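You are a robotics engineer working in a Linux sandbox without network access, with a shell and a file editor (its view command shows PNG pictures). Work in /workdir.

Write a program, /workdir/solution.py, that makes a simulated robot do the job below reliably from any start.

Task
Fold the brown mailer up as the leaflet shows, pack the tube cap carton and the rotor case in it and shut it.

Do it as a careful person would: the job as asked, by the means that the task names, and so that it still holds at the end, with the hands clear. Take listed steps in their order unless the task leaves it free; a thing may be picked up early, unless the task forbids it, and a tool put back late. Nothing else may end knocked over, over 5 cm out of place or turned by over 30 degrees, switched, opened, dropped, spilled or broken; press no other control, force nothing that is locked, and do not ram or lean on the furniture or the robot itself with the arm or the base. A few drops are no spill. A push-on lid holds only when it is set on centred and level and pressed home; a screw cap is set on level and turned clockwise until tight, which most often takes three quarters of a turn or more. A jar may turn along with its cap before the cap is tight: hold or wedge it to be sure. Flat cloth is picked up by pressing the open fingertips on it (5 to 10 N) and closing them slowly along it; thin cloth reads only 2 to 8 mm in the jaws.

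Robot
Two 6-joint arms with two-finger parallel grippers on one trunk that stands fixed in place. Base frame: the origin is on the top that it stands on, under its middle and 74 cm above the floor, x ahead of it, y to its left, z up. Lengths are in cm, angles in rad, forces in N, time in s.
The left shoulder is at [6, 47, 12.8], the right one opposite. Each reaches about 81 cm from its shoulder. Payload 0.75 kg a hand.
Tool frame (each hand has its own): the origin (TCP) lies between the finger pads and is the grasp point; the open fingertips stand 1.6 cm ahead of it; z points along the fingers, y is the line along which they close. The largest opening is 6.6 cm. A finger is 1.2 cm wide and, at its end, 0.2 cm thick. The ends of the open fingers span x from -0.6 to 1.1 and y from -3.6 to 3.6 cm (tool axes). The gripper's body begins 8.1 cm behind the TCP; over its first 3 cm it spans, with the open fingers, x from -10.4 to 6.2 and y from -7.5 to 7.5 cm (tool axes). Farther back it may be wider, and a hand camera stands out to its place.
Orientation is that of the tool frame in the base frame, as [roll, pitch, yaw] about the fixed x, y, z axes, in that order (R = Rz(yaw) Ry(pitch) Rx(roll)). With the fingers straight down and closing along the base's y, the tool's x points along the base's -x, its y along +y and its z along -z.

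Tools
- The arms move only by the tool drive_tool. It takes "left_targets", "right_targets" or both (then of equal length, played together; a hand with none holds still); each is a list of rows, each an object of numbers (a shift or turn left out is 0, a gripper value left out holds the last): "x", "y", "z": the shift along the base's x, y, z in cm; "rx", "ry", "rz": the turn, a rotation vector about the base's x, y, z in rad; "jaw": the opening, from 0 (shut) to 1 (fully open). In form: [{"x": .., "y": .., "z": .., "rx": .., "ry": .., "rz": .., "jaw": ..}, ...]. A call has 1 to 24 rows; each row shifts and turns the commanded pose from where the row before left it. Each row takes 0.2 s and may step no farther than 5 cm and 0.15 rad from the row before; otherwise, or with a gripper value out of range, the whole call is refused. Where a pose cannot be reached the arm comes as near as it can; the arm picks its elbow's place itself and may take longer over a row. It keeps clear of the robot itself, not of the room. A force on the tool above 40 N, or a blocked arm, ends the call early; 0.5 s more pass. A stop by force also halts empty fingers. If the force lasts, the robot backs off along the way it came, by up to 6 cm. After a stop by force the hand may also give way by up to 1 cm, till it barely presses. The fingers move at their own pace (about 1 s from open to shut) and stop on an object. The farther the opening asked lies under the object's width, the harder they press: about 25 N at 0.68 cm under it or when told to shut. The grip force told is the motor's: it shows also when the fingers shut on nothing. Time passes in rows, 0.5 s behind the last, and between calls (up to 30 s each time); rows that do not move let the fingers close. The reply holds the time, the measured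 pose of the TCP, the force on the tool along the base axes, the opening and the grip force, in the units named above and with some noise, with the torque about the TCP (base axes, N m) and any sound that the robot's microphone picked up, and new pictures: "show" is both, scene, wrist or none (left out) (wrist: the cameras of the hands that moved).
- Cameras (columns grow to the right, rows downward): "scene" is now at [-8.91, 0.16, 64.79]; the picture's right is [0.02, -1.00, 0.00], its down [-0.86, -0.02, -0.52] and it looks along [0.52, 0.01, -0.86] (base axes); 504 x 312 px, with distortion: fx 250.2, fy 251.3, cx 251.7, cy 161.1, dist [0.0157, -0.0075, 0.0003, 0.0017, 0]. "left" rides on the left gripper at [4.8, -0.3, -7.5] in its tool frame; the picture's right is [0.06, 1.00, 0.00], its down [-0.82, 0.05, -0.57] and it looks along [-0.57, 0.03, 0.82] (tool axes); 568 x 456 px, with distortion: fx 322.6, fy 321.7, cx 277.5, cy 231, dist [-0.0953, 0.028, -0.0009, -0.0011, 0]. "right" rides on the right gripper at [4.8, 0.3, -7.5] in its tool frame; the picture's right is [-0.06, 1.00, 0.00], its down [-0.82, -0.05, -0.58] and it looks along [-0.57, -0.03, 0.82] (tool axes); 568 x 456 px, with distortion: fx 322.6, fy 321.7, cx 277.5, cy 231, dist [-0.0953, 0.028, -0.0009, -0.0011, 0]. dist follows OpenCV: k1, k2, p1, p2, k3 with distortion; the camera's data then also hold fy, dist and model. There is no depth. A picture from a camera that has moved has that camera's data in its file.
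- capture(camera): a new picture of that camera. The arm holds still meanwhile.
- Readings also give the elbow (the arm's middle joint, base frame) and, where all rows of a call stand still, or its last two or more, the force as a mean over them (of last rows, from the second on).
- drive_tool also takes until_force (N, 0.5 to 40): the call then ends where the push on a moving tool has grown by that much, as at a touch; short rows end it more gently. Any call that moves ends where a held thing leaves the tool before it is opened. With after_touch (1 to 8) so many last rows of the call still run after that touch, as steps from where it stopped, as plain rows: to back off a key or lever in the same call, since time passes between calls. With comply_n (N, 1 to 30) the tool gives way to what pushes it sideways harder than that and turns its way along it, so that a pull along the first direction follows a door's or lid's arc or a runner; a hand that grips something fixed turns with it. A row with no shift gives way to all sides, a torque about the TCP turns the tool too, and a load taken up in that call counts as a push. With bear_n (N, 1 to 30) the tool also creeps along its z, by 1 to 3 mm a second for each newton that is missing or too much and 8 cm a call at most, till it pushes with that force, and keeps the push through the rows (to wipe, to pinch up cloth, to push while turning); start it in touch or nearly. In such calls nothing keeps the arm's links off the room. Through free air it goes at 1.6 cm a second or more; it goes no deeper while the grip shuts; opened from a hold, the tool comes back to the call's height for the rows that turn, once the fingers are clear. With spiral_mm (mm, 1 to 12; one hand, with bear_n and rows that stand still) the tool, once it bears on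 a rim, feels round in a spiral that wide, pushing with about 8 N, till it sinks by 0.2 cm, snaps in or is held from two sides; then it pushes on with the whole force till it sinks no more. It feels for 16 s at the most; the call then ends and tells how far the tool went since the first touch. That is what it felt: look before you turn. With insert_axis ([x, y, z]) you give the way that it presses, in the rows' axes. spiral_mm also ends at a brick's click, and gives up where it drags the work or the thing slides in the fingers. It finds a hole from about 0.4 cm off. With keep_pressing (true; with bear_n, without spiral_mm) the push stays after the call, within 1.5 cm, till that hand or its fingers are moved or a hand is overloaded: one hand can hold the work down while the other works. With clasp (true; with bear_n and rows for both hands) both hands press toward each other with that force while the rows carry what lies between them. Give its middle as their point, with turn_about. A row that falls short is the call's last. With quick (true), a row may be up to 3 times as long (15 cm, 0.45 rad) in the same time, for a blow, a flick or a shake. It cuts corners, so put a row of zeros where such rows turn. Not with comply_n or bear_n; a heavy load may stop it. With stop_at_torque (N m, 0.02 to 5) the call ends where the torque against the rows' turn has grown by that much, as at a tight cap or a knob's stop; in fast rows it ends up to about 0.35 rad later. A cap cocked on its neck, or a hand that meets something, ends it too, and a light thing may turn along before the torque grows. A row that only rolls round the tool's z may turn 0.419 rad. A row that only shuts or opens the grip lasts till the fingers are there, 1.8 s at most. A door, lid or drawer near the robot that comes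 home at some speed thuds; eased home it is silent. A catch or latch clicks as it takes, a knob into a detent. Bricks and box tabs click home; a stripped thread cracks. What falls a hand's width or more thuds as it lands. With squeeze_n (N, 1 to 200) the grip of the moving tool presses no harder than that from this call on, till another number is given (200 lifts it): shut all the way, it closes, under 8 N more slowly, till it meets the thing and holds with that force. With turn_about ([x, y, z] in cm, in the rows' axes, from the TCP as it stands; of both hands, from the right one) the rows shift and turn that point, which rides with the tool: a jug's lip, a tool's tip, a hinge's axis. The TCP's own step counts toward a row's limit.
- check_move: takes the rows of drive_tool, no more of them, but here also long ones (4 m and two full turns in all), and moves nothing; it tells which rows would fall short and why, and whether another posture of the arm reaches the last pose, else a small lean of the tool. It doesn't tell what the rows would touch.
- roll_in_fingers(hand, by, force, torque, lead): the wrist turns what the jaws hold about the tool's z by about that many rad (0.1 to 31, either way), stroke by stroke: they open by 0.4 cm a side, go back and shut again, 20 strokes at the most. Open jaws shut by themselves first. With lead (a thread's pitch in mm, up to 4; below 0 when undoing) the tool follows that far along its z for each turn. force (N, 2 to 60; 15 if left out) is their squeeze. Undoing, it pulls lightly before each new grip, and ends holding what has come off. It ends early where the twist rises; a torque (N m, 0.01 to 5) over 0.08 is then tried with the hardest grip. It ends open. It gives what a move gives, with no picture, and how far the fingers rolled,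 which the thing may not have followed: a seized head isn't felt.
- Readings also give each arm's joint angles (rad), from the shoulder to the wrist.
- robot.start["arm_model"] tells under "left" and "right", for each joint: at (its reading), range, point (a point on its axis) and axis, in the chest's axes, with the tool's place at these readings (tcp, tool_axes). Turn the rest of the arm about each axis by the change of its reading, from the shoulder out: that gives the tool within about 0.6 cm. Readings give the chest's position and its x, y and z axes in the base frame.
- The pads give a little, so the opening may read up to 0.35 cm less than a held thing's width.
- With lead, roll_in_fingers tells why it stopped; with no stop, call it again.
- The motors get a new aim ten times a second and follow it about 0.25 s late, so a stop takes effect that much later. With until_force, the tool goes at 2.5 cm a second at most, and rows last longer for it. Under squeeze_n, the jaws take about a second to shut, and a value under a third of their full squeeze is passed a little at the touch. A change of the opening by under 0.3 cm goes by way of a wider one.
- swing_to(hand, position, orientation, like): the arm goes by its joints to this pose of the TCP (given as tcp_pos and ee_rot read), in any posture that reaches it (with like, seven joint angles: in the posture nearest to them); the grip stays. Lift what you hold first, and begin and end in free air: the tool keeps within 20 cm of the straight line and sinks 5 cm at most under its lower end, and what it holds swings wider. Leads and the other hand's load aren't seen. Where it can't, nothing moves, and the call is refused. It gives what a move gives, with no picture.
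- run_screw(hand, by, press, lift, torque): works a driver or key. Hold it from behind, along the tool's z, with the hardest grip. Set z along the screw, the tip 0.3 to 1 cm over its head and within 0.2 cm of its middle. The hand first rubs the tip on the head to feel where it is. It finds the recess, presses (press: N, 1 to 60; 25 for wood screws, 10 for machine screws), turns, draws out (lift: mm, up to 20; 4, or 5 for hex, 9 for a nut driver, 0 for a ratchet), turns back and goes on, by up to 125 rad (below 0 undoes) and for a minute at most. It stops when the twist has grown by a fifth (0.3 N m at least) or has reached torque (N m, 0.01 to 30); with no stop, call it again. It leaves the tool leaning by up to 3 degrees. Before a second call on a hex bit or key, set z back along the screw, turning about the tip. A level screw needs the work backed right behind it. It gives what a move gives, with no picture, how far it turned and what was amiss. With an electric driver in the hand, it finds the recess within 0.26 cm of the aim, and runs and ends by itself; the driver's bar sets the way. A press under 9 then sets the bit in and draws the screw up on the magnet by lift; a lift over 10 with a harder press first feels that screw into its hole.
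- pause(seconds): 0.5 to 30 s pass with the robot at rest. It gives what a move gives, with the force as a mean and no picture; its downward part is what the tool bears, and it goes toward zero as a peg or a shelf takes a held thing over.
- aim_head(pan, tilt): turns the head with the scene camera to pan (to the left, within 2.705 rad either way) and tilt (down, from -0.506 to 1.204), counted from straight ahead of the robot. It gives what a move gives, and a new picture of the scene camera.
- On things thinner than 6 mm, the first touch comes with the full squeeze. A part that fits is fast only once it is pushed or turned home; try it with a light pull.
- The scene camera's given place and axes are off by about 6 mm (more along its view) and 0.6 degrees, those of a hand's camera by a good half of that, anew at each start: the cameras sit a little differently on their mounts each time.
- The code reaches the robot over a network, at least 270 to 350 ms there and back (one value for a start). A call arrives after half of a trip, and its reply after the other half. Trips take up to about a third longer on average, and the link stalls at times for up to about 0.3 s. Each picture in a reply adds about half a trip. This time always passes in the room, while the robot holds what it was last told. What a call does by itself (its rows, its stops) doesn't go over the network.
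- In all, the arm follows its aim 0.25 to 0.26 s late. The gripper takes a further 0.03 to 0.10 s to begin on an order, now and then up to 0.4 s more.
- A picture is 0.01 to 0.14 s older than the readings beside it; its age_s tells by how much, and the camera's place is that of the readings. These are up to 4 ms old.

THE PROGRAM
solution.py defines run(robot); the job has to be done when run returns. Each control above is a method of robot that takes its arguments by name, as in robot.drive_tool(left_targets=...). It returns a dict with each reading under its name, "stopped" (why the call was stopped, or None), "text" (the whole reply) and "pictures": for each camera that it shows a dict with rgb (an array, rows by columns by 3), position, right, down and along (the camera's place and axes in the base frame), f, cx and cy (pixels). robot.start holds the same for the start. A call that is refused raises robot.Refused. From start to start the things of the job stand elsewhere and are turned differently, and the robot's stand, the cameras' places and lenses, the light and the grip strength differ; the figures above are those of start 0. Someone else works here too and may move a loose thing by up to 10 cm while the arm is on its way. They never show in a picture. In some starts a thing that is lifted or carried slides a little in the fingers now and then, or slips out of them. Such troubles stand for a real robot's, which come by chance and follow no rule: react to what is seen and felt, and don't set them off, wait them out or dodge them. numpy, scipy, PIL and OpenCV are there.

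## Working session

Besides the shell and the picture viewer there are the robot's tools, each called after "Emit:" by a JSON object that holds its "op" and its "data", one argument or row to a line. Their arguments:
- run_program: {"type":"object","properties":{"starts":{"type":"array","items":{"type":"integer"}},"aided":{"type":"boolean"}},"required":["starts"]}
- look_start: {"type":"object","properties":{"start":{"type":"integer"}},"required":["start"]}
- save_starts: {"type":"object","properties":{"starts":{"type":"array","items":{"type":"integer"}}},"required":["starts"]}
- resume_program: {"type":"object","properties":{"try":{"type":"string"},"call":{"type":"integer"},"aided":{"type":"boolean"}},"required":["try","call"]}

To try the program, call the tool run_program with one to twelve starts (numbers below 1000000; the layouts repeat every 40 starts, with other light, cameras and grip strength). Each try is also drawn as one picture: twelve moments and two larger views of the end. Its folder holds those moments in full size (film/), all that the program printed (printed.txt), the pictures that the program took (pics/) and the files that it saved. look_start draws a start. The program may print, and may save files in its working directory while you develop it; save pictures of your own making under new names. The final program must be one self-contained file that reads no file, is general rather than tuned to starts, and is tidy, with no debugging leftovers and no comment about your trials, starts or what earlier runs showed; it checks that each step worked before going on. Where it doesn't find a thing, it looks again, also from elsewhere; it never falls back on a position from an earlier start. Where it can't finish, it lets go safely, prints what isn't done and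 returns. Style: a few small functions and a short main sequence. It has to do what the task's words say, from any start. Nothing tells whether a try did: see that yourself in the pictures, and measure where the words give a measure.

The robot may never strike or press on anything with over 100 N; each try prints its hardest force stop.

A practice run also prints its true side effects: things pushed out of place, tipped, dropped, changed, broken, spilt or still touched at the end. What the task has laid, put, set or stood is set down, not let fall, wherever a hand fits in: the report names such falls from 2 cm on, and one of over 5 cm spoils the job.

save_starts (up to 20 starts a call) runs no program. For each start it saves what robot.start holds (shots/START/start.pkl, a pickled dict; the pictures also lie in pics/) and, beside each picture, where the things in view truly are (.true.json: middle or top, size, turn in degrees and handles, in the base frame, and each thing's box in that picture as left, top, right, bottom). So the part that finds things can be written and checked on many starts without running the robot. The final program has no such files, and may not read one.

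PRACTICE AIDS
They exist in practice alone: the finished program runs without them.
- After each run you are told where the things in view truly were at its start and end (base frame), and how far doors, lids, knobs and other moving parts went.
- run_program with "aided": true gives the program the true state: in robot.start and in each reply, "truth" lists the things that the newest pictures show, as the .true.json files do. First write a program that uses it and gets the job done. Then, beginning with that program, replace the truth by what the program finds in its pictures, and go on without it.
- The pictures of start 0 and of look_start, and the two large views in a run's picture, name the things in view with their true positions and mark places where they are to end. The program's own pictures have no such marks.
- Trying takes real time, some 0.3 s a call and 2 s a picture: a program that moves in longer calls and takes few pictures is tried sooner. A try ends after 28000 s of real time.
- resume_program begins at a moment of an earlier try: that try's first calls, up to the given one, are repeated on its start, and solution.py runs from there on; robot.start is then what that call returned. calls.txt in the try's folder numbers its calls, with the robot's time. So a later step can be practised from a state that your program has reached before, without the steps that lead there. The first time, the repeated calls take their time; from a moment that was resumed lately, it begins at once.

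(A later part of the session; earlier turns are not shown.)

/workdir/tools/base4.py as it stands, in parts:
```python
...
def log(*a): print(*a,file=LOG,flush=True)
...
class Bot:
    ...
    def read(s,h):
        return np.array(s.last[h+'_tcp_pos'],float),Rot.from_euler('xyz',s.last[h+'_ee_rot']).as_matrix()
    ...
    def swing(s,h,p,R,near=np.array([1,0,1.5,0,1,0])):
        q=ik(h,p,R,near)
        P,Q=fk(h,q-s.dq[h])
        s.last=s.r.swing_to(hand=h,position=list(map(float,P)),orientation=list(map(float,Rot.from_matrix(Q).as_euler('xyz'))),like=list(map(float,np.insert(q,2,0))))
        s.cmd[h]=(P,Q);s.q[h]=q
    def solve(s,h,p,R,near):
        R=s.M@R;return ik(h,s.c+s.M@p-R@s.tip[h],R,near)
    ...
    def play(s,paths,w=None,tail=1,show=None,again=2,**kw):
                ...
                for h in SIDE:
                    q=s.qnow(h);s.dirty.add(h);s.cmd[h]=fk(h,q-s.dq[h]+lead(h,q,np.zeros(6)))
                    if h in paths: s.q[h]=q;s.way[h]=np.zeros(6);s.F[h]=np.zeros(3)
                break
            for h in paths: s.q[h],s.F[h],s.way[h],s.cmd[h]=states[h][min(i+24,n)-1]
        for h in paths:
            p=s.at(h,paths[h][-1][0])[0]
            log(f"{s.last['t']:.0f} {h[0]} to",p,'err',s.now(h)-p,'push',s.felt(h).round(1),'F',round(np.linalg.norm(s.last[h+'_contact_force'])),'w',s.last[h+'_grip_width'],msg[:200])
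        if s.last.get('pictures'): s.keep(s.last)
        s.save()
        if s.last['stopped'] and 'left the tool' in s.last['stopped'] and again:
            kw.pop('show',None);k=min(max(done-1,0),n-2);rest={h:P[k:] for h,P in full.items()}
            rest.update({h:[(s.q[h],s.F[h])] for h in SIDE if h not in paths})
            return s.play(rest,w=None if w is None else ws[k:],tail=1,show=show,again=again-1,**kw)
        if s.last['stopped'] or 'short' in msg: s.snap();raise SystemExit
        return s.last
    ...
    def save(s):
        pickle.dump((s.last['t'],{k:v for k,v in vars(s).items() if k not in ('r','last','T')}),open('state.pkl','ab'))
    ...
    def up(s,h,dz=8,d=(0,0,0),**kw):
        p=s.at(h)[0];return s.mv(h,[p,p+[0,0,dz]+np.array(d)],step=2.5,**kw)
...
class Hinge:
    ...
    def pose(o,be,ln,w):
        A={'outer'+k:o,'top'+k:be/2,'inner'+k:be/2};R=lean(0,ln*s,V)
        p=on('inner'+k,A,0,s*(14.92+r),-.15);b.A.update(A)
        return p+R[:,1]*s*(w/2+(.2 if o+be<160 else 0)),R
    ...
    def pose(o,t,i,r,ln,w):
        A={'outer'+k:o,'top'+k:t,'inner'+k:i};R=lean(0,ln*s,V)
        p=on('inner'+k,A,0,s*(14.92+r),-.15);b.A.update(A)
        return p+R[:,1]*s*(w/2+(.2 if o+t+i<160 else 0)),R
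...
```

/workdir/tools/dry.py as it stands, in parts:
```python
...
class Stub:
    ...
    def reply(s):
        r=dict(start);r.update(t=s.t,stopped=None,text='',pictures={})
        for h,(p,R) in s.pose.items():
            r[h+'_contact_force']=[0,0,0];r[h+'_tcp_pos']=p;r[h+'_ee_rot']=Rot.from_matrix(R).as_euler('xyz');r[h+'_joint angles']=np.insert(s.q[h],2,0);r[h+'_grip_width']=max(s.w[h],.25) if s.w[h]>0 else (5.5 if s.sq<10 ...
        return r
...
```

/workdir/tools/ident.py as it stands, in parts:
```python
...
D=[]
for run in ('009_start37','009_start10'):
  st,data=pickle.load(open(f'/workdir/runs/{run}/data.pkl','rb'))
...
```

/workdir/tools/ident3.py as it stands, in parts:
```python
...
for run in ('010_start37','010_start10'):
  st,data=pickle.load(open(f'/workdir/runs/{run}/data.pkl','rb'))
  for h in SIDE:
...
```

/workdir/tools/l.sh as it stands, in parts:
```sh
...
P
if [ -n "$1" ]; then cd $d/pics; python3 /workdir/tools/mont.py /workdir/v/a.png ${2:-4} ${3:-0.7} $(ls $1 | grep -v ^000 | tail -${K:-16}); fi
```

```bash
cd /workdir; for r in 030 031 032 044 048 050 051; do echo "== $r"; sed -n '/^def run/,/^STATE/p' runs/${r}_start37/solution.py | grep -v '^STATE' | cut -c1-240; done; grep -h '#' runs/035_start37/log.txt | cut -c1-170
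```

```text
== 030
def run(robot):
    b=begin(robot);sync(b,'scene')
    h='right'
    clamp(b,h,np.array([11,-3.,0]),U,42,show='wrist');sync(b)
    if DRY: b.A['front']=20
    H=Hinge([5.16,-3,.15],U)
    a0=b.A['front'];b.A['front']=50
    grab(b,h,H,a0,5.84,50,side=20,show='wrist')
    b.A['front']=135;A=np.linspace(50,135,16)[1:]
    b.mv(h,[H.pt(a,3.5) for a in A],[H.hand(a,1,np.interp(a,[50,100],[20,20])) for a in A],F=-6*Z,step=2,show='wrist')
    p=H.pt(135,3.5);A=np.linspace(135,90,8)[1:];W=[2.3*cs(135-a)[1]+1.1 for a in A]
    b.mv(h,[p+H.normal(a)*(w/2-.15) for a,w in zip(A,W)],[H.hand(a,1,20) for a in A],w=[.3]+W,F=-5*Z,step=2,show='wrist')
    b.tip[h]=np.array([0,-W[-1]/2,1.6]);b.A['front']=175
    b.mv(h,[H.pt(a,3.5,-.15) for a in (145,155,165,175)],F=[-f*Z for f in (6,8,10,14)],show='wrist')
    b.A['front']=100;b.mv(h,[H.pt(a,3.5,-.15) for a in (165,150,135,120,105,90)],w=[W[-1],6],show='wrist');b.up(h,8,show='both')
== 031
def run(robot):
    b=begin(robot);sync(b,'scene')
    h='right'
    if DRY: b.A['front']=20
    H=Hinge([5.16,-3,.15],U)
    a0=b.A['front'];b.A['front']=50
    grab(b,h,H,a0,5.84,50,side=20,show='wrist')
    b.A['front']=135;A=np.linspace(50,135,16)[1:]
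    b.mv(h,[H.pt(a,3.5) for a in A],[H.hand(a,1,np.interp(a,[50,100],[20,20])) for a in A],F=-6*Z,step=2,show='wrist')
    p=H.pt(135,3.5);A=np.linspace(135,90,8)[1:];W=[2.3*cs(135-a)[1]+1.1 for a in A]
    b.mv(h,[p+H.normal(a)*(w/2-.15) for a,w in zip(A,W)],[H.hand(a,1,20) for a in A],w=[.3]+W,F=-5*Z,step=2,show='wrist')
    b.tip[h]=np.array([0,-W[-1]/2,1.6]);b.A['front']=175
    b.mv(h,[H.pt(a,3.5,-.15) for a in (145,155,165,175)],F=[-f*Z for f in (6,8,10,14)],show='wrist')
    b.A['front']=100;b.mv(h,[H.pt(a,3.5,-.15) for a in (165,150,135,120,105,90)],w=[W[-1],6],show='wrist');b.up(h,8,show='both')
== 032
def run(robot):
    b=begin(robot);sync(b,'scene')
    if DRY: b.A.update(front=72,wingL=18,innerL=21,innerR=21);b.c=np.array([18.1,2.8,0]);b.M=np.eye(3)
    press(b,'right',(-1,0),10,0,V,F=10)
    p=b.at('right')[0];b.mv('right',p+[5,0,0],F=-10*Z+4*U);b.mv('right',p+[5,0,0],F=-3*Z,tail=0);b.up('right',10,show='wrist');sync(b)
    if DRY: b.c=np.array([23.1,2.8,0])
    h='left';H=Hinge([-17,7.2,.15],V)
    a0=b.A['wingL'];b.A['wingL']=45
    go(b,h,[-16,12,10],H.hand(20,1,-10),-1)
    press(b,'right',(-1.5,1),20,0,V)
    grab(b,h,H,a0,4.9,45,flip=1,side=-14,show='wrist')
    B=Hinge([-5.16,0,.15],-U)
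    for a0,a1,w0,w1 in ((0,45,45,22),(45,90,22,0)):
        As=ramp(8,back=(a0,a1),wingL=(w0,w1));carry(b,h,'wingL',As,F=[4*B.normal(A['back']) for A in As],show='both')
    b.mv(h,b.at(h)[0],F=-10*Z+4*U)
    b.up('right',9,d=[6,-8,0]);b.jv('right',[3,-28,18],DOWN,show='scene')
    for a0,a1,l0,l1 in ((90,125,0,-20),(125,160,-20,-50)):
        As=ramp(7,back=(a0,a1),lid=(l0,l1));carry(b,h,'wingL',As,F=-10*Z+2*U,show='both')
    carry(b,h,'wingL',ramp(12,back=(160,85),lid=(-50,-21)),F=-4*Z,show='both')
    leave(b,h,d=7,show='both')
== 044
def run(robot):
    b=begin(robot);sync(b,'scene')
    press(b,'left',(-8.5,3),-12,30,U,w=4)
    h='right';H=Hinge([5.16,-3,.15],U);r=4.8
    Rf=lambda a:lean(np.interp(a,[72,110,180],[42,15,5]),-15,V)
    tip=TIP+[.6,0,0]
    b.jv(h,H.pt(72,r,-2)+3*Z,Rf(72),tip,w=2);b.mv(h,H.pt(72,r,-.6))
    for a1,F,T in ((134,5,0),(134,5,0),(134,5,30),(142,12,0),(142,12,30)):
        A=np.linspace(72,a1,10)[1:]
        b.mv(h,[H.pt(a,r,-.15) for a in A],[Rf(a) for a in A],F=[np.interp(a,[72,125,a1],[1,4,F])*H.normal(a) for a in A],show='wrist')
        if T: robot.pause(seconds=T);b.snap('right')
        A=A[::-1]
        b.mv(h,[H.pt(a,r,-.15) for a in A]+[H.pt(72,r,-.6)],[Rf(a) for a in A]+[Rf(72)],show='wrist')
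    for i in range(3): robot.pause(seconds=30);b.snap('right')
== 048
def run(robot):
    b=begin(robot);h='left';s=1;k='L'
    b.up('left',3,d=[0,8,0]);b.up('right',9,d=[0,-3,0]);b.A.update(front=68,back=72,fearR=77,bearR=75,lid=-26,flap=-20)
    brace(b,'right',-1,show='wrist')
    W=[(46,43,21,4,28,2),(80,65,26,4,28,1),(88,66,26,4,28,0),(91,80,30,4,25,0),(91,85,55,4,20,0),(91,85,72,4,10,0),(91,85,88,4,0,0)]
    roll_over(b,h,1,W[:3]);upright(b,'right',-1,show='both');roll_over(b,h,1,W[2:],first=False)
    b.mv(h,[0,8,2.1],lean(0,0,V),w=[b.w[h],0],F=-3*Z,tail=3,show='wrist');log('*',extra(b.last)[:200])
    b.jaw(h,3,show='wrist');b.up(h,8,show='wrist')
    b.jv('left',[3,28,18],DOWN);b.up('right',12,d=[0,-3,0]);b.jv('right',[3,-28,18],DOWN,show='scene')

== 050
def run(robot):
    b=begin(robot);h='left';s=1;k='L'
    p,R=b.at(h)
    b.mv(h,[0,7.9,3.2],lean(0,0,V),tail=2,show='wrist')
    b.jaw(h,0,squeeze_n=8,show='wrist')
    for F in (10,18,26):
        b.mv(h,[0,8.0,3.2],lean(0,0,V),F=-F*Z,tail=3,show='wrist')
    b.jaw(h,0,squeeze_n=200,show='wrist')
    p=b.now(h)
    for ln in (-5,-10,-15):
        b.mv(h,p,lean(0,ln,V),F=-20*Z,tail=3,show='wrist')
    b.jaw(h,4,show='wrist')
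    for t in b.last['truth']:
        if 'right' in t['name']: log('*',t['name'],t['centre'],t['pivot'],t['now'])

== 051
def run(robot):
    b=begin(robot);h='left';s=1;k='L'
    b.mv(h,[0,8,3],lean(0,0,V),w=4,show='wrist')
    b.mv(h,[0,8,9],show='wrist')
    b.mv(h,[0,7.9,8],lean(0,0,V),w=0,tail=3)
    b.mv(h,[0,7.9,6.3],F=-4*Z,step=.4,show='wrist')
    for F in (10,16,22):
        b.mv(h,[0,7.9,6.2],F=-F*Z,tail=3,show='wrist')
    b.up(h,5,show='wrist')
    b.jaw('right',4);b.up('right',10,d=[0,-3,0],show='both')
    b.jv('left',[3,28,18],DOWN);b.jv('right',[3,-28,18],DOWN,show='scene')

   #1 [22.1, 3.1, 0.2] y88 t0  front=72 innerR=21 innerL=21 wingL=18
   #2 [29.5, 1.5, 0.2] y87 t0  front=71
   #3 [29.5, 1.5, 0.2] y87 t0  front=71 wingL=18
   #4 [29.6, 1.5, 0.2] y87 t0  front=71 wingL=42
   #5 [29.8, 1.5, 0.2] y87 t0  back=25 front=71 wingL=22 flap=-20
   #6 [30.0, 1.4, 0.2] y87 t0  back=52 front=71 lid=4 wingL=8 flap=-20
   #7 [24.4, 1.5, 0.2] y86 t0  back=49 front=70 lid=5 wingL=6 flap=-20
   #8 [24.4, 1.3, 0.2] y87 t0  back=80 front=70 lid=10 innerL=20
   #9 [25.0, 1.6, 0.2] y91 t1  back=79 front=70 innerR=20 lid=12 innerL=20 wingL=4 flap=-20
   #10 [24.4, 1.4, 0.2] y95 t0  back=132 front=70 innerR=20 innerL=20 wingL=6 flap=-20
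   #11 [24.4, 1.6, 0.6] y98 t3  back=140 front=70 innerR=20 lid=-45 bearL=-6 innerL=20 wingL=9 outerL=3 flap=-20
   #12 [24.5, 1.2, 0.4] y99 t2  back=147 front=70 innerR=20 lid=-42 bearL=-22 innerL=20 wingL=13 outerL=2 flap=-20
   #13 [21.4, 1.0, 0.4] y85 t2  back=95 front=70 innerR=20 lid=-44 bearL=-10 innerL=20 outerL=2 flap=-20
   #14 [21.3, 1.0, 0.2] y84 t0  back=79 front=70 innerR=20 lid=-28 bearL=-10 innerL=20 wingL=8 flap=-20
```

```bash
mkdir -p /workdir/src; cd /workdir
cat > src/1_model.py <<'E'
"""Folds the brown mailer as its leaflet shows, packs the carton and the case in it and shuts it.

Lengths are in cm and forces in N. Fold and lean angles are in degrees, joint angles in rad.
Moves are given in the mailer's frame: u towards its front wall, v to the left, z up.
"""
import re
from functools import partial

import cv2
import numpy as np
from scipy.ndimage import uniform_filter1d
from scipy.spatial.transform import Rotation

U, V, Z = np.eye(3)
SIDE = {'left': 1, 'right': -1}
OTHER = {'left': 'right', 'right': 'left'}


class Trouble(Exception):
    """A step cannot go on as it was planned."""


# ---------------------------------------------------------------- geometry

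def cos(degrees):
    return np.cos(np.radians(degrees))


def sin(degrees):
    return np.sin(np.radians(degrees))


def tan(degrees):
    return np.tan(np.radians(degrees))


def unit(vector):
    return np.asarray(vector, float) / np.linalg.norm(vector)


def spin(vector):
    """The rotation matrix of a rotation vector."""
    return cv2.Rodrigues(np.asarray(vector, float))[0]


def turn(axis, degrees):
    return spin(axis * np.radians(degrees))


def rotvec(rotation):
    return Rotation.from_matrix(rotation).as_rotvec()


def wrap(degrees):
    return (degrees + 180) % 360 - 180


def tool(fingers, jaws):
    """Tool axes with z along `fingers` and y as near to `jaws` as that allows."""
    z = unit(fingers)
    x = unit(np.cross(jaws, z))
    return np.column_stack([x, np.cross(z, x), z])


def lean(forward, leftward, jaws):
    """Tool axes of a hand that points down and leans so many degrees along u and v."""
    return tool([-tan(forward), -tan(leftward), -1], jaws)


class Hinge:
    """A crease through `point`, whose panel lies along `outward` while it is flat."""

    def __init__(self, point, outward):
        self.point, self.outward = np.array(point, float), outward
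        self.axis = np.cross(outward, Z)

    def along(self, angle):
        return self.outward * cos(angle) + Z * sin(angle)

    def normal(self, angle):
        return self.along(angle + 90)

    def at(self, angle, radius, above=0.):
        return self.point + radius * self.along(angle) + above * self.normal(angle)

    def hand(self, angle, flip=1, slant=0):
        """Tool axes with the fingers in the panel's plane, pointing at the crease."""
        return tool(-self.along(angle) - tan(slant) * self.axis, flip * self.normal(angle))


# ---------------------------------------------------------------- the arms

LIMITS = np.array([[-3.05, 3.05], [-1.81, 1.22], [0.035, 3.1], [-3.05, 3.05], [-1.83, 2.19], [-3.05, 3.05]])
FLANGE = np.array([[0., 0, 1], [0, 1, 0], [-1, 0, 0]])
WRIST_TO_TCP = 19.97
TIP = np.array([0, 0, 1.6])
STIFFNESS = np.array([215, 265, 227, 30, 37, 30]) * 100.       # N cm per rad
STICTION = np.array([1.67, 3.45, 7.8, 2.49, 3.11, 2.71]) / 1000  # rad


def shoulder(hand):
    return np.array([6, 47 * SIDE[hand], 12.8])


def chain(hand, q):
    """The tool's place and axes, and a point on each joint's axis and that axis."""
    k, root = -SIDE[hand], shoulder(hand)
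    column = spin(Z * k * q[0])
    upper = column @ spin(V * q[1])
    fore = upper @ spin(V * (q[2] - np.pi / 2))
    rolled = fore @ spin(U * k * q[3])
    bent = rolled @ spin(V * q[4])
    elbow = root + upper @ [6, 0, 30]
    wrist = elbow + 30 * fore[:, 0]
    points = np.array([root, root, elbow, wrist, wrist, wrist])
    axes = np.array([k * Z, column[:, 1], column[:, 1], k * fore[:, 0], rolled[:, 1], k * bent[:, 0]])
    return wrist + WRIST_TO_TCP * bent[:, 0], bent @ spin(U * k * q[5]) @ FLANGE, points, axes


def forward(hand, q):
    return chain(hand, q)[:2]


def jacobian(hand, q, tip):
    place, rotation, points, axes = chain(hand, q)
    return np.vstack([np.cross(axes, place + rotation @ tip - points).T, axes.T])


def inverse(hand, place, rotation, wrist):
    """Joint angles for a tool pose, the wrist bent down (1) or up (-1); None out of reach."""
    k, upper = -SIDE[hand], np.hypot(6, 30)
    x, y, z = place - WRIST_TO_TCP * rotation[:, 2] - shoulder(hand)
    reach = np.linalg.norm([x, y, z])
    if not 7 < reach < upper + 29.7:
        return None
    rise, swivel = np.arctan2(z, np.hypot(x, y)), np.arctan2(y, x)
    q2 = np.pi / 2 - rise - np.arccos((upper ** 2 + reach ** 2 - 900) / (2 * upper * reach)) - np.arctan2(6, 30)
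    pitch = np.arccos((900 + reach ** 2 - upper ** 2) / (60 * reach)) - rise
    m = (spin(Z * swivel) @ spin(V * pitch)).T @ rotation @ FLANGE.T
    q = np.array([k * swivel, q2, np.pi / 2 + pitch - q2, k * np.arctan2(wrist * m[1, 0], -wrist * m[2, 0]),
                  wrist * np.arccos(np.clip(m[0, 0], -1, 1)), k * np.arctan2(wrist * m[0, 1], wrist * m[0, 2])])
    return q if np.all((LIMITS[:, 0] <= q) & (q <= LIMITS[:, 1])) else None


def lead(hand, q, way):
    """How far the soft joints must be aimed beyond q for their sag and their friction."""
    _, rotation, points, axes = chain(hand, q)

    def moment(point):
        return -np.cross(axes, point - points)[:, 2] / 100

    wrist = points[3]
    load = (6.63 * moment(points[2]) * [1, 1, 0, 0, 0, 0] + 12 * moment(wrist) * [1, 1, 1, 0, 0, 0]
            + moment(wrist + 91 * rotation[:, 2] - 7.85 * rotation[:, 0]) - moment(wrist))
    return (way * abs(load) * [0, 1.45, 0, 0, 0, 0] - load * [0, 2.66, 2.44, 7.56, 2.52, 0]) / 1000 + way * STICTION


def read_pose(reply, hand):
    return np.array(reply[f'{hand}_tcp_pos'], float), Rotation.from_euler('xyz', reply[f'{hand}_ee_rot']).as_matrix()


def read_joints(reply, hand):
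    """The joint readings, made finer by the reading of the tool's pose."""
    q = np.delete(np.array(reply[f'{hand}_joint angles'], float), 2)
    place, rotation = read_pose(reply, hand)
    near, turned = forward(hand, q)
    scale = np.repeat([1, 20], 3)
    slope = jacobian(hand, q, np.zeros(3)) * scale[:, None]
    miss = np.r_[place - near, rotvec(rotation @ turned.T)] * scale
    return q + np.linalg.solve(slope.T @ slope + np.eye(6), slope.T @ miss)


# ---------------------------------------------------------------- the mailer

HALF_CARD = 0.15


def blank():
    """Each panel of the flat blank: its parent, its crease and its outline."""
    def mirrored(*half):
        return np.vstack([half, np.array(half)[::-1] * [1, -1]])

    def crease(outward, distance):
        return Hinge(outward * distance + HALF_CARD * Z, outward)

    panels = {'base': (None, None, mirrored((5.16, 8.33), (-5.16, 8.33))),
              'front': ('base', crease(U, 5.16), mirrored((5.16, 8), (11, 8), (11, 1.05))),
              'back': ('base', crease(-U, 5.16), mirrored((-5.16, 8), (-11.02, 8))),
              'lid': ('back', crease(-U, 11.02), mirrored((-11.02, 7.35), (-20.98, 7.35))),
              'flap': ('lid', crease(-U, 20.98), mirrored((-20.98, 6.9), (-24.6, 6.85), (-25.8, 6.2), (-26.3, 5)))}
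    ear = np.array([(5.35, 8), (10.8, 8), (10.65, 10.2), (9.2, 12.7), (5.7, 12.7), (5.35, 12.35)])
    wing = [(-11.3, 7.2), (-11.9, 9), (-12.9, 10.3), (-14.2, 11.3), (-15.7, 12.1), (-18.6, 12.1), (-20.4, 7.2)]
    for side, s in SIDE.items():
        for name, parent, distance, outline in (
                ('front ear', 'front', 8, ear),
                ('back ear', 'back', 8, ear * [-1, 1]),
                ('wing', 'lid', 7.2, wing),
                ('outer', 'base', 8.33, [(5.2, 8.33), (5.2, 14.23), (-5.2, 14.23), (-5.2, 8.33)]),
                ('top', f'{side} outer', 14.23, [(4.85, 14.23), (4.85, 14.92), (-4.85, 14.92), (-4.85, 14.23)]),
                ('inner', f'{side} top', 14.92, [(4.85, 14.92), (4.55, 20.5), (-4.55, 20.5), (-4.85, 14.92)])):
            panels[f'{side} {name}'] = parent, crease(s * V, distance), np.array(outline) * [1, s]
    return panels


def edge_points(outline):
    """Points along an outline, with the edge's direction at each (zero at the corners)."""
    points, directions = [], []
    for start, end in zip(outline, np.roll(outline, -1, 0)):
        length = np.linalg.norm(end - start)
        for step in np.r_[0, np.arange(0.4, length - 0.3, 0.7)]:
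            points.append([*(start + (end - start) * step / length), HALF_CARD])
            directions.append([*((end - start) / length * (step > 0)), 0])
    return np.array(points), np.array(directions)


PANELS = blank()
FOLDS = list(PANELS)[1:]
EDGES = {name: edge_points(outline) for name, (_, _, outline) in PANELS.items()}


def lineage(name):
    """The folds that move a panel."""
    return [] if name == 'base' else lineage(PANELS[name][0]) + [name]


class Mailer:
    """Where the mailer is believed to lie and how far each crease is folded."""

    def __init__(self):
        self.state = dict.fromkeys(['x', 'y', 'heading'] + FOLDS, 0.)

    def __getitem__(self, name):
        return self.state[name]

    def set(self, side='', **angles):
        self.state.update({f'{side} {name}'.strip(): angle for name, angle in angles.items()})

    @property
    def centre(self):
        return np.array([self['x'], self['y'], 0])

    @property
    def axes(self):
        return turn(Z, self['heading'])

    def to_base(self, point):
        return self.centre + np.asarray(point, float) @ self.axes.T

    def from_base(self, point):
        return (np.asarray(point, float) - self.centre) @ self.axes

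    def place(self, name, changes=()):
        """The rotation and the shift that take a panel from the flat blank to where it stands."""
        angles = {**self.state, **dict(changes)}
        rotation, shift = np.eye(3), np.zeros(3)
        for fold in lineage(name):
            hinge = PANELS[fold][1]
            bend = turn(hinge.axis, angles[fold])
            rotation, shift = rotation @ bend, shift + rotation @ (hinge.point - bend @ hinge.point)
        return rotation, shift

    def on(self, name, u, v, above=0., changes=()):
        """Where the point (u, v) of the flat blank is, `above` its middle layer on the inner side."""
        rotation, shift = self.place(name, changes)
        return rotation @ [u, v, HALF_CARD + above] + shift

    def edges(self):
        """For each panel in the base frame: its edge points, their directions and its normal."""
        found, centre, axes = [], self.centre, self.axes
        for name, (points, directions) in EDGES.items():
            rotation, shift = self.place(name)
            rotation = axes @ rotation
            found.append((points @ rotation.T + axes @ shift + centre, directions @ rotation.T, rotation[:, 2]))
        return found

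    def twists(self):
        """The motion (turn, shift of the origin) that one unit of each entry of the state causes."""
        lines = [(Z, self.centre)]
        for name in FOLDS:
            rotation, shift = self.place(name)
            hinge = PANELS[name][1]
            lines.append((self.axes @ rotation @ hinge.axis, self.to_base(rotation @ hinge.point + shift)))
        turns = np.radians([np.r_[axis, np.cross(point, axis)] for axis, point in lines])
        return np.vstack([np.r_[0, 0, 0, U], np.r_[0, 0, 0, V], turns])
E
cat > src/2_sight.py <<'E'


# ---------------------------------------------------------------- seeing

# What each camera's given pose may be off by: joint offsets, then shift and turn on its mount.
WRIST_DOUBT = np.r_[np.radians([1, 1, 1, 2.5, 2.5, 2.5]), [0.3] * 3, np.radians([0.4] * 3)]
CAMERA_DOUBT = np.r_[WRIST_DOUBT, WRIST_DOUBT, [0.7] * 3, np.radians([0.7] * 3)]
CAMERA_SLOTS = {'left': slice(0, 12), 'right': slice(12, 24), 'scene': slice(24, 30)}
PICTURE_DOUBT = np.r_[[0.04] * 3, np.radians([0.1] * 3)]
MOVED_BY = np.array([[True] * 3 + [fold in lineage(name) for fold in FOLDS] for name in PANELS])


def sample(image, pixels):
    """The image's values at these pixels, zero outside it."""
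    flat = pixels.reshape(-1, pixels.shape[-2], 2).astype(np.float32)
    return cv2.remap(image, flat, None, cv2.INTER_LINEAR).reshape(pixels.shape[:-1] + image.shape[2:])


class View:
    """One picture, told apart into card, bright background and the dark robot."""

    def __init__(self, camera, reply, errors, table):
        self.camera, self.lens = camera, reply['pictures'][camera]
        self.rgb = self.lens['rgb'].astype(np.float32)
        origin = np.array(self.lens['position'], float)
        axes = Rotation.from_matrix(np.column_stack([self.lens[k] for k in ('right', 'down', 'along')])).as_matrix()
        self.mount = origin, axes
        if camera in SIDE:
            self.q = read_joints(reply, camera)
            place, rotation = read_pose(reply, camera)
            self.mount = (origin - place) @ rotation, rotation.T @ axes
        self.correct(errors)
        smooth = cv2.GaussianBlur(self.rgb, (0, 0), 0.8) + 6
        tint = np.log(smooth[..., :1] / smooth[..., 1:])
        light = smooth[..., 1] / np.percentile(smooth[::4, ::4, 1], 90)
        if camera not in table:
            table[camera] = self.table_tint(tint, light)
        self.tint, self.light = tint - table[camera], light
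        self.card = ((self.tint[..., 0] > 0.08) & (self.tint[..., 1] > 0.21)).astype(np.float32)
        self.clear = (1 - self.card) * (light > 0.42)

    def table_tint(self, tint, light):
        """The colour of the table, which is the greenest of the bright things at its level."""
        ground = np.stack(np.meshgrid(np.arange(-5, 30), np.arange(-40, 40), [0]), -1).reshape(-1, 3)
        pixels = self.project(ground)
        tints = sample(tint, pixels)[self.shows(pixels) & (sample(light, pixels) > 0.6)]
        return np.median(tints[tints[:, 0] < np.percentile(tints[:, 0], 10) + 0.06], axis=0)

    def correct(self, errors):
        """Put the camera where these errors say it is, and note how each of them moves it."""
        error = errors[CAMERA_SLOTS[self.camera]]
        origin, axes = self.mount
        twists = []
        if self.camera in SIDE:
            place, rotation, points, joints = chain(self.camera, self.q + error[:6])
            origin, axes = place + rotation @ origin, rotation @ axes
            twists = [np.hstack([joints, np.cross(points, joints)])]
        self.origin, self.axes = origin + axes @ error[-6:-3], axes @ spin(error[-3:])
        self.twists = np.vstack(twists + [np.hstack([0 * axes, axes.T]),
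                                          np.hstack([axes.T, np.cross(self.origin, axes.T)])])

    def project(self, points):
        """The pixels of points in the base frame; far outside the picture for those behind the lens."""
        seen = (points - self.origin) @ self.axes
        x, y = (np.clip(seen[..., i] / np.maximum(seen[..., 2], 1), -3, 3) for i in (0, 1))
        k1, k2, p1, p2, _ = self.lens['dist']
        r2 = x * x + y * y
        gain = 1 + k1 * np.minimum(r2, 2) + k2 * np.minimum(r2, 2) ** 2
        column = self.lens['f'] * (x * gain + 2 * p1 * x * y + p2 * (r2 + 2 * x * x)) + self.lens['cx']
        row = self.lens['fy'] * (y * gain + 2 * p2 * x * y + p1 * (r2 + 2 * y * y)) + self.lens['cy']
        return np.where(seen[..., 2:] > 1, np.stack([column, row], -1), -1e5)

    def shows(self, pixels, margin=2):
        return np.all((pixels > margin) & (pixels < np.array(self.rgb.shape[1::-1]) - 1 - margin), axis=-1)

    def silhouette(self, edges):
        mask = np.zeros(self.card.shape, np.uint8)
        slabs = [np.vstack([points + HALF_CARD * normal, points - HALF_CARD * normal]) for points, _, normal in edges]
        for pixels in np.split(self.project(np.vstack(slabs)), np.cumsum([len(slab) for slab in slabs])[:-1]):
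            pixels = pixels[pixels[:, 0] > -1e4]
            if len(pixels) > 2:
                cv2.fillConvexPoly(mask, cv2.convexHull((pixels * 8).astype(np.int32)), 1, shift=3)
        return mask

    def cover(self, edges):
        """How many square cm of card, and of background, show where the mailer is believed to be."""
        mask = self.silhouette(edges)
        scale = (np.linalg.norm(edges[0][0][0] - self.origin) / self.lens['f']) ** 2
        return np.array([cv2.mean(kind, mask)[0] for kind in (self.card, self.clear)]) * cv2.countNonZero(mask) * scale

    def outline(self, edges):
        """The edge points that stand against the background: place, pixel, outward direction and panel."""
        points, directions = (np.vstack([edge[i] for edge in edges] * 2) for i in (0, 1))
        panels = np.concatenate([[i] * len(edge[0]) for i, edge in enumerate(edges)] * 2)
        normals = np.array([edge[2] for edge in edges])[panels] * HALF_CARD
        pixels = self.project(points)
        along = self.project(points + 0.1 * directions) - pixels
        length = np.linalg.norm(along, axis=1, keepdims=True)
        outward = along[:, ::-1] * [1, -1] / (length + 1e-9) * np.repeat([1, -1], len(points) // 2)[:, None]
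        points = points + normals * np.sign(np.sum((self.project(points + normals) - pixels) * outward, 1))[:, None]
        pixels = self.project(points)
        beyond = sample(self.silhouette(edges), pixels[:, None] + np.array([[2.5], [4], [7]]) * outward[:, None])
        free = ~beyond.any(1) & (length[:, 0] > 0.12) & self.shows(pixels, 8)
        return points[free], pixels[free], outward[free], panels[free]

    def find_edges(self, pixels, outward, reach):
        """How far outward from each pixel the card truly ends, and whether it was seen to."""
        steps = np.arange(-int(reach.max()) - 8, int(reach.max()) + 9.)
        lines = pixels[:, None] + steps[:, None] * outward[:, None]
        aside = 1.5 * outward[:, None, ::-1] * [1, -1]
        colour = sum(sample(self.rgb, lines + k * aside) for k in (-1, 0, 1)) / 3
        contrast = np.linalg.norm(np.gradient(colour, axis=1), axis=2)
        inside = np.roll(uniform_filter1d(sample(self.card, lines), 5, axis=1), 3, 1)
        outside = np.roll(uniform_filter1d(sample(self.clear, lines), 5, axis=1), -4, 1)
        peak = (contrast >= np.roll(contrast, 1, 1)) & (contrast > np.roll(contrast, -1, 1))
        near = abs(steps) <= reach[:, None]
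        score = contrast * (peak & near & (inside > 0.35) & (outside > 0.85)) / (1 + (steps / reach[:, None]) ** 2)
        rows, best = np.arange(len(pixels)), np.clip(score.argmax(1), 1, len(steps) - 2)
        before, top, after = (contrast[rows, best + k] for k in (-1, 0, 1))
        return steps[best] + 0.5 * (before - after) / (before - 2 * top + after - 1e-6), score.max(1) > 3


class Sight:
    """A Kalman filter for the cameras' errors and the mailer's state, fed with the mailer's outline."""

    def __init__(self, box):
        self.box, self.table = box, {}
        self.errors = np.zeros(len(CAMERA_DOUBT))
        self.covariance = np.diag(np.r_[CAMERA_DOUBT, np.zeros(len(box.state))] ** 2)
        self.slots = {name: len(self.errors) + i for i, name in enumerate(box.state)}

    def views(self, reply):
        return [View(camera, reply, self.errors, self.table) for camera in reply['pictures']]

    def doubt(self, names, amount):
        for name in names:
            self.covariance[self.slots[name], self.slots[name]] += amount ** 2

    def doubt_place(self, amount):
        self.doubt('xy', amount)
        self.doubt(['heading'], 4 * amount)

    def evidence(self, view, narrowing):
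        """The normal equations that one picture gives for the whole state."""
        points, pixels, outward, panels = view.outline(self.box.edges())
        if len(points) < 8:
            return 0 * self.covariance, 0 * self.covariance[0]
        slope = np.stack([np.sum((view.project(points + 0.01 * axis) - pixels) * outward, 1) for axis in (U, V, Z)], 1)
        wrench = 100 * np.hstack([np.cross(points, slope), slope])
        rows = np.zeros((len(points), len(self.covariance)))
        rows[:, CAMERA_SLOTS[view.camera]] = -wrench @ view.twists.T
        rows[:, len(self.errors):] = wrench @ self.box.twists().T * MOVED_BY[panels]
        noise = np.hypot(0.7, 0.05 * np.linalg.norm(wrench[:, 3:], axis=1))
        spread = np.sqrt(np.sum(rows @ self.covariance * rows, 1))
        reach = np.minimum(3 * spread, 60) * narrowing + 3 * noise
        offset, seen = view.find_edges(pixels, outward, reach)
        weight = seen / (noise ** 2 + (reach - 3 * noise) ** 2 / 9) / (1 + (offset / (0.4 * reach)) ** 2)
        shake = wrench @ view.twists[-6:].T * PICTURE_DOUBT
        weighted = weight[:, None] * shake
        left = rows.T * weight - rows.T @ weighted @ np.linalg.solve(np.eye(6) + shake.T @ weighted, weighted.T)
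        return left @ rows, left @ offset

    def fit(self, views):
        """Bring the estimate into line with the mailer's outline in these pictures."""
        prior = now = np.r_[self.errors, list(self.box.state.values())]
        for narrowing in (1, 0.7, 0.45, 0.25, 0.12, 0.05, 0, 0):
            for view in views:
                view.correct(self.errors)
            information, pull = map(sum, zip(*[self.evidence(view, narrowing) for view in views]))
            gain = np.eye(len(now)) + self.covariance @ information
            now = now + np.linalg.solve(gain, self.covariance @ pull + prior - now)
            self.errors = now[:len(self.errors)]
            self.box.state.update(zip(self.box.state, now[len(self.errors):]))
        self.covariance = np.linalg.solve(gain, self.covariance)

    def agreement(self, views):
        """The share of card among what shows where the mailer is believed to be."""
        card, clear = sum(view.cover(self.box.edges()) for view in views)
        return (card + 1) / (card + clear + 1)

    def scan(self, views, name, values, reluctance=0.):
        """Give one entry of the state that of these values which covers the most card."""
        believed, scores = self.box[name], {}
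        for value in [believed, *values]:
            self.box.state[name] = value
            edges = self.box.edges()
            card, clear = sum(view.cover(edges) for view in views)
            scores[value] = card - clear - reluctance * min(abs(value - believed), 30)
        self.box.state[name] = max(scores, key=scores.get)
        return max(scores.values())

    def settle(self, views, strides=(2, 1, 0.5)):
        """Shift and turn the estimate till it covers the card."""
        for stride in strides:
            for name, size in (('x', stride), ('y', stride), ('heading', 4 * stride)):
                score = self.scan(views, name, self.box[name] + size * np.array([-1, 1]))
        return score

    def locate(self, view):
        """Search the table for the mailer, with no use of where it was."""
        ground = np.stack(np.meshgrid(np.arange(-40, 41), np.arange(-30, 31), [0], indexing='ij'), -1)[:, :, 0]
        seen = sample(view.card - view.clear, view.project(ground + [20, 0, 0]))
        guesses = []
        for heading in range(-180, 180, 12):
            self.box.set(x=20, y=0, heading=heading)
            shape = sample(view.silhouette(self.box.edges()), view.project(ground + [20, 0, 0]))
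            match = cv2.filter2D(seen, -1, shape.astype(np.float32), borderType=cv2.BORDER_CONSTANT)[24:57, 10:51]
            x, y = np.unravel_index(match.argmax(), match.shape)
            guesses.append((match.max(), x + 4., y - 20., heading))
        found = []
        for _, x, y, heading in sorted(guesses)[-4:]:
            self.box.set(x=x, y=y, heading=heading)
            found.append((self.settle([view]), self.box['x'], self.box['y'], self.box['heading']))
        self.box.set(**dict(zip(('x', 'y', 'heading'), max(found)[1:])))
        self.doubt_place(1.5)
E
cat > tools/lib.py <<'E'
import glob,pickle,json,time,sys
for f in sorted(glob.glob('/workdir/src/[0-9]*.py')): exec(compile(open(f).read(),f,'exec'))
np.set_printoptions(precision=2,suppress=True,linewidth=200)
exec(open('/workdir/tools/truth.py').read())
from PIL import Image
def overlay(view,box):
    im=view.rgb.astype(np.uint8).copy();P,px,n,pan=view.outline(box.edges())
    if len(P):
        off,seen=view.find_edges(px,n,np.full(len(P),5.))
        for p,o,s,k in zip(px,off,seen,n):
            cv2.circle(im,tuple((p*4).round().astype(int)),4,(0,255,0) if s and abs(o)<1.5 else (255,255,0) if s else (255,0,0),-1,shift=2)
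    return im
def montage(ims,cols,sc=1,out='/workdir/v/a.png'):
    W=int(max(i.shape[1] for i in ims)*sc);H=int(max(i.shape[0] for i in ims)*sc);im=Image.new('RGB',(W*cols,H*-(-len(ims)//cols)))
    for k,i in enumerate(ims): im.paste(Image.fromarray(i).resize((int(i.shape[1]*sc),int(i.shape[0]*sc)),Image.LANCZOS),(k%cols*W,k//cols*H))
    im.save(out)
E
cat > tools/truth.py <<'E'
TRUE_NAMES={'front wall':'front','back wall':'back','lid':'lid','tuck flap':'flap'}
for _k,_s in (('right','left'),('left','right')):
    TRUE_NAMES.update({f'{_k} {a}':f'{_s} {b}' for a,b in (('front ear','front ear'),('back ear','back ear'),('outer wall','outer'),('wall top','top'),('inner wall','inner'),('lid wing','wing'))})
def truth_of(things):
    out={}
    for t in things:
        n=t['name']
        if n=='brown mailer': out.update(x=t['centre'][0],y=t['centre'][1],heading=wrap(t['yaw']-90),tilt=t.get('tilt',0))
        elif n[13:] in TRUE_NAMES and 'now' in t: out[TRUE_NAMES[n[13:]]]=t['now']
        elif n in ('tube cap carton','rotor case'): out[n.split()[-1]]=(*t['centre'],t['yaw'],t.get('tilt',0))
    return out
def short(n): return n if ' ' not in n else n[0].upper()+''.join(w[0] if n.endswith('ear') else w[:3] for w in n.split()[1:])
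E
cat > /tmp/q.py <<'E'
exec(open('/workdir/tools/lib.py').read())
ims=[]
for i in range(40):
    s=pickle.load(open(f'shots/{i}/start.pkl','rb'));T=truth_of(json.load(open(f'shots/{i}/pics/000_scene.true.json'))['things'])
    assert np.linalg.norm(forward('left',read_joints(s,'left'))[0]-s['left_tcp_pos'])<.02 and abs(inverse('right',*read_pose(s,'right'),1)-read_joints(s,'right')).max()<.01
    box=Mailer();S=Sight(box);t0=time.time();v=View('scene',s,S.errors,S.table);S.locate(v);t1=time.time();e0=[wrap(box[k]-T[k]) for k in('x','y','heading')];S.fit([v])
    print(i,np.array(e0).round(1),np.array([wrap(box[k]-T[k]) for k in('x','y','heading')]).round(1),'%.2f %.2fs %.2fs'%(S.agreement([v]),t1-t0,time.time()-t1),end=' | ' if i%2==0 else '\n')
    if i in(9,12,23,30,4,18): ims.append(overlay(v,box));ims.append((np.dstack([v.card,v.clear,v.clear])*200).astype(np.uint8))
montage(ims,4,.75)
E
python3 /tmp/q.py | sed 's/  */ /g'
```

```text
0 [0.2 0.8 0. ] [-0.6 0.6 -0.2] 0.92 0.21s 0.04s | 1 [0.1 0.4 0. ] [-0.3 0.3 0.2] 0.92 0.17s 0.04s
2 [ 0.3 -0.2 -2. ] [ 0.1 0.1 -0.6] 0.92 0.16s 0.03s | 3 [ 1. 0. -1.] [ 0.7 0.2 -1. ] 0.83 0.16s 0.04s
4 [ 0.4 -0.2 -1. ] [ 0.6 -0.4 -0.4] 0.94 0.16s 0.03s | 5 [ 1.1 -0.2 0. ] [-0.1 0.1 -0.4] 0.94 0.17s 0.03s
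6 [-0.1 0.5 -1. ] [-0. 0.4 0.5] 0.94 0.17s 0.04s | 7 [-0.1 0. 1. ] [-0.3 0.1 0.8] 0.95 0.16s 0.03s
8 [0.1 0. 0. ] [-0.5 0.2 -0.2] 0.94 0.17s 0.04s | 9 [0.5 0.2 1. ] [-0.9 0.3 0.7] 0.92 0.17s 0.04s
10 [0. 0.1 1. ] [-0.6 0.6 0.1] 0.92 0.17s 0.04s | 11 [0.8 0.4 1. ] [-0.1 0. 0.1] 0.93 0.17s 0.04s
12 [ 0.3 -0.8 0. ] [ 0.4 -1.1 0.1] 0.94 0.17s 0.04s | 13 [-0.1 0.9 -1. ] [-0.7 0.3 -0.7] 0.94 0.17s 0.04s
14 [ 0.4 -0.6 -1. ] [ 0.2 -0.2 -0.1] 0.94 0.16s 0.03s | 15 [ 0.8 -0.2 -1. ] [ 0.2 -0.4 -0.7] 0.95 0.16s 0.03s
16 [ 0.2 1. -1. ] [ 0.6 0.6 -0.2] 0.94 0.16s 0.03s | 17 [ 0.4 -0.6 1. ] [ 0.2 -0.3 -0. ] 0.95 0.16s 0.03s
18 [0.4 0.4 1. ] [0.2 0.6 0.8] 0.94 0.16s 0.03s | 19 [0.8 0.2 0. ] [ 0.3 0.3 -0. ] 0.88 0.16s 0.03s
20 [-1. 1. 1.] [-0.8 0.4 0.6] 0.92 0.16s 0.03s | 21 [ 0.4 -0.1 0. ] [-0.1 -0.4 0.1] 0.94 0.16s 0.03s
22 [ 0. -0.9 1. ] [ 0.1 -0.9 0.5] 0.94 0.16s 0.03s | 23 [0.2 0.6 0. ] [0.2 0.4 0.1] 0.95 0.15s 0.03s
24 [1.6 1.1 1. ] [0.4 1. 0.3] 0.94 0.15s 0.03s | 25 [ 1.1 -0.2 0. ] [ 0.1 -0.7 0.5] 0.94 0.15s 0.03s
26 [ 1.5 -0.2 -1. ] [ 0.8 -0.1 -0.6] 0.93 0.16s 0.03s | 27 [1. 0.9 1. ] [0.4 0.4 0.8] 0.93 0.15s 0.03s
28 [0. 0.1 0. ] [ 0.2 -0.2 0.5] 0.93 0.16s 0.03s | 29 [-0.5 -0.6 1. ] [-0.2 -0.7 0.3] 0.94 0.15s 0.03s
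30 [-0.9 1.2 0. ] [-0.2 0.5 0.2] 0.94 0.15s 0.03s | 31 [ 0.7 -1.1 1. ] [ 0.6 -0. 0.4] 0.96 0.16s 0.03s
32 [-0.1 -0.9 0. ] [-0.4 -0.5 0.4] 0.94 0.16s 0.03s | 33 [-1.3 -1. 0. ] [-1.2 -0.7 0.3] 0.95 0.15s 0.03s
34 [ 0.3 -0.1 -1. ] [-0.2 0.2 -0.6] 0.92 0.15s 0.03s | 35 [0. 0.6 0. ] [-0. 0.6 0.5] 0.87 0.16s 0.04s
36 [ 0.7 0.9 -1. ] [0.8 0.2 0.1] 0.94 0.16s 0.03s | 37 [ 0.3 0.1 -1. ] [-0.4 -0.1 0. ] 0.91 0.16s 0.03s
38 [-0.6 0.2 -2. ] [-1.2 0. -1. ] 0.95 0.16s 0.03s | 39 [-0.1 0. 1. ] [-0.6 0.1 0.5] 0.95 0.16s 0.03s
```

View /workdir/v/a.png

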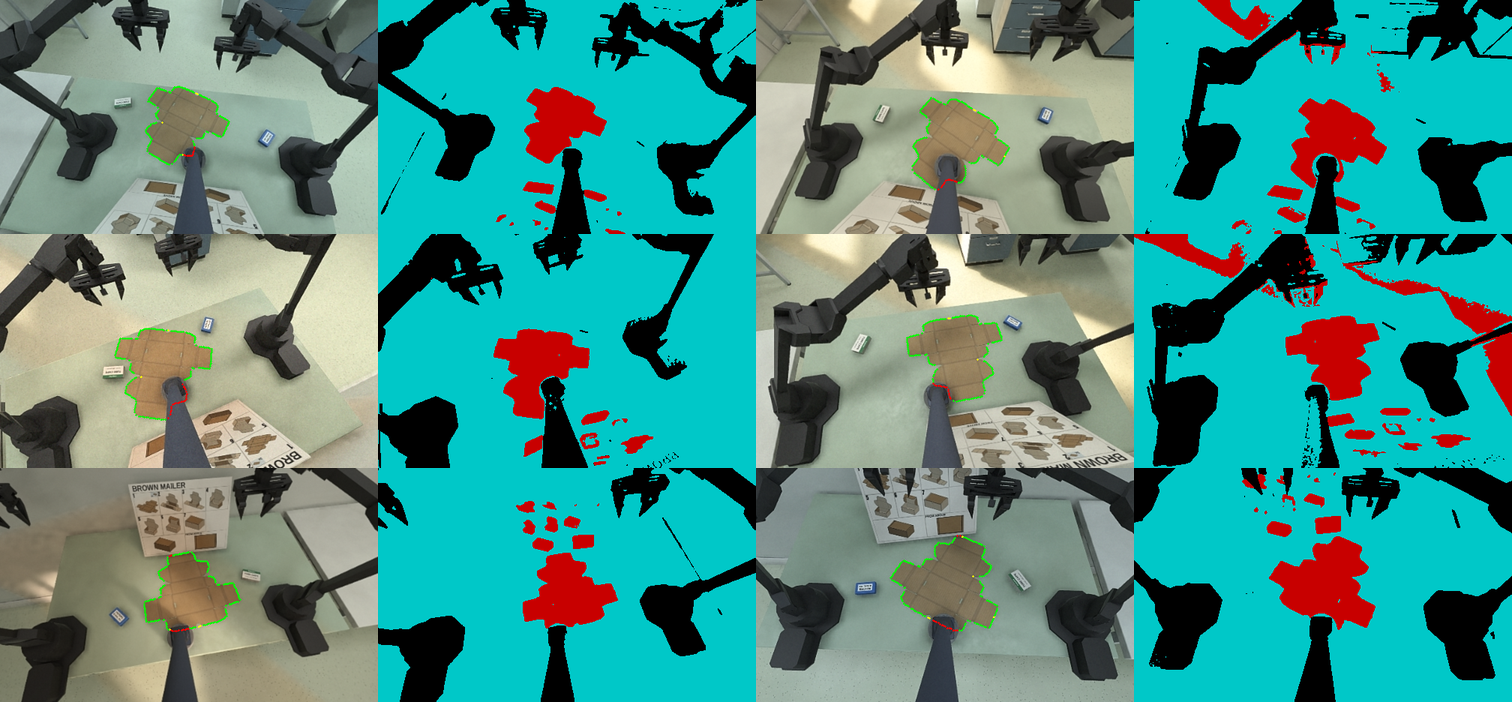

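```bash
cd /workdir; cat > /tmp/q.py <<'E'
exec(open('/workdir/tools/lib.py').read())
ims=[]
for run in ('009_start37','009_start10'):
    st,data=pickle.load(open(f'/workdir/runs/{run}/data.pkl','rb'));T=truth_of(st['truth'])
    box=Mailer();S=Sight(box);v=View('scene',st,S.errors,S.table);S.locate(v);P0=S.covariance.copy();S.fit([v]);V_=[v];t0=time.time()
    for h,cmd,r in data:
        if not r.get('pictures'): continue
        v=View(h,r,S.errors,S.table);S.fit([v]);V_.append(v)
    print(run,len(V_),time.time()-t0,np.array([wrap(box[k]-T[k]) for k in('x','y','heading')]))
    for k in range(2): e=S.errors[12*k:12*k+12];print(np.degrees(e[:6]),e[6:9],np.degrees(e[9:]))
    print(S.errors[24:27],np.degrees(S.errors[27:]))
    res={}
    for v in V_[1:]:
        v.correct(S.errors);P,px,n,pan=v.outline(box.edges())
        if len(P)<8: continue
        off,seen=v.find_edges(px,n,np.full(len(P),5.));d=np.linalg.norm(P-v.origin,axis=1)/322
        for p,o,s_,dd,k in zip(box.from_base(P),off,seen,d,pan):
            if s_: res.setdefault((round(p[0]/1.5)*1.5,round(abs(p[1])/1.5)*1.5),[]).append(o*dd)
    print('median abs',np.median(np.abs(np.concatenate(list(res.values())))).round(3),'mean',np.mean(np.concatenate(list(res.values()))).round(3),{k:round(float(np.median(x)),2) for k,x in sorted(res.items()) if len(x)>8 and abs(np.median(x))>.05})
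    pickle.dump((S.errors,S.table),open(f'/tmp/cal_{run}.pkl','wb'))
    ims+=[overlay(v,box) for v in V_[1::11]]
montage(ims,4,.6)
E
python3 /tmp/q.py | sed 's/  */ /g; s/np.float64//g'
```

```text
009_start37 33 1.690964698791504 [ 0.23 -0.15 0.1 ]
[ 0.45 0.8 -0.71 -2.49 0.13 1.08] [-0.23 -0.1 -0.18] [ 0.26 -0.03 0.01]
[ 0.88 0.65 -0.36 -2.94 -0.21 0.6 ] [-0.38 -0.29 -0.42] [ 0.37 -0.16 -0.03]
[0.04 0.02 1.15] [-0.06 0.22 -0.23]
median abs 0.041 mean 0.007 {(-24.0, 7.5): -0.1, (-22.5, 7.5): -0.11, (-21.0, 7.5): -0.08, (-15.0, 12.0): 0.07, (-12.0, 7.5): 0.12, (-4.5, 12.0): 0.08, (-4.5, 13.5): 0.06, (0.0, 21.0): 0.15, (4.5, 13.5): 0.09}
009_start10 33 1.4259312152862549 [0.09 0.16 0.46]
[-0.56 -0.38 0.51 0.54 0.22 1.26] [-0.39 0.13 -0.39] [-0.01 -0.08 -0. ]
[ 0.07 -0.46 0.21 1.26 -1.53 4.49] [ 0.01 -0.24 0.32] [-0.17 0.07 0.18]
[ 0.58 -0.22 1.15] [-0.15 -0.35 -0.15]
median abs 0.029 mean 0.007 {(-24.0, 7.5): -0.08, (-22.5, 7.5): -0.11, (-21.0, 7.5): -0.09, (0.0, 21.0): 0.17, (4.5, 13.5): 0.07}
```

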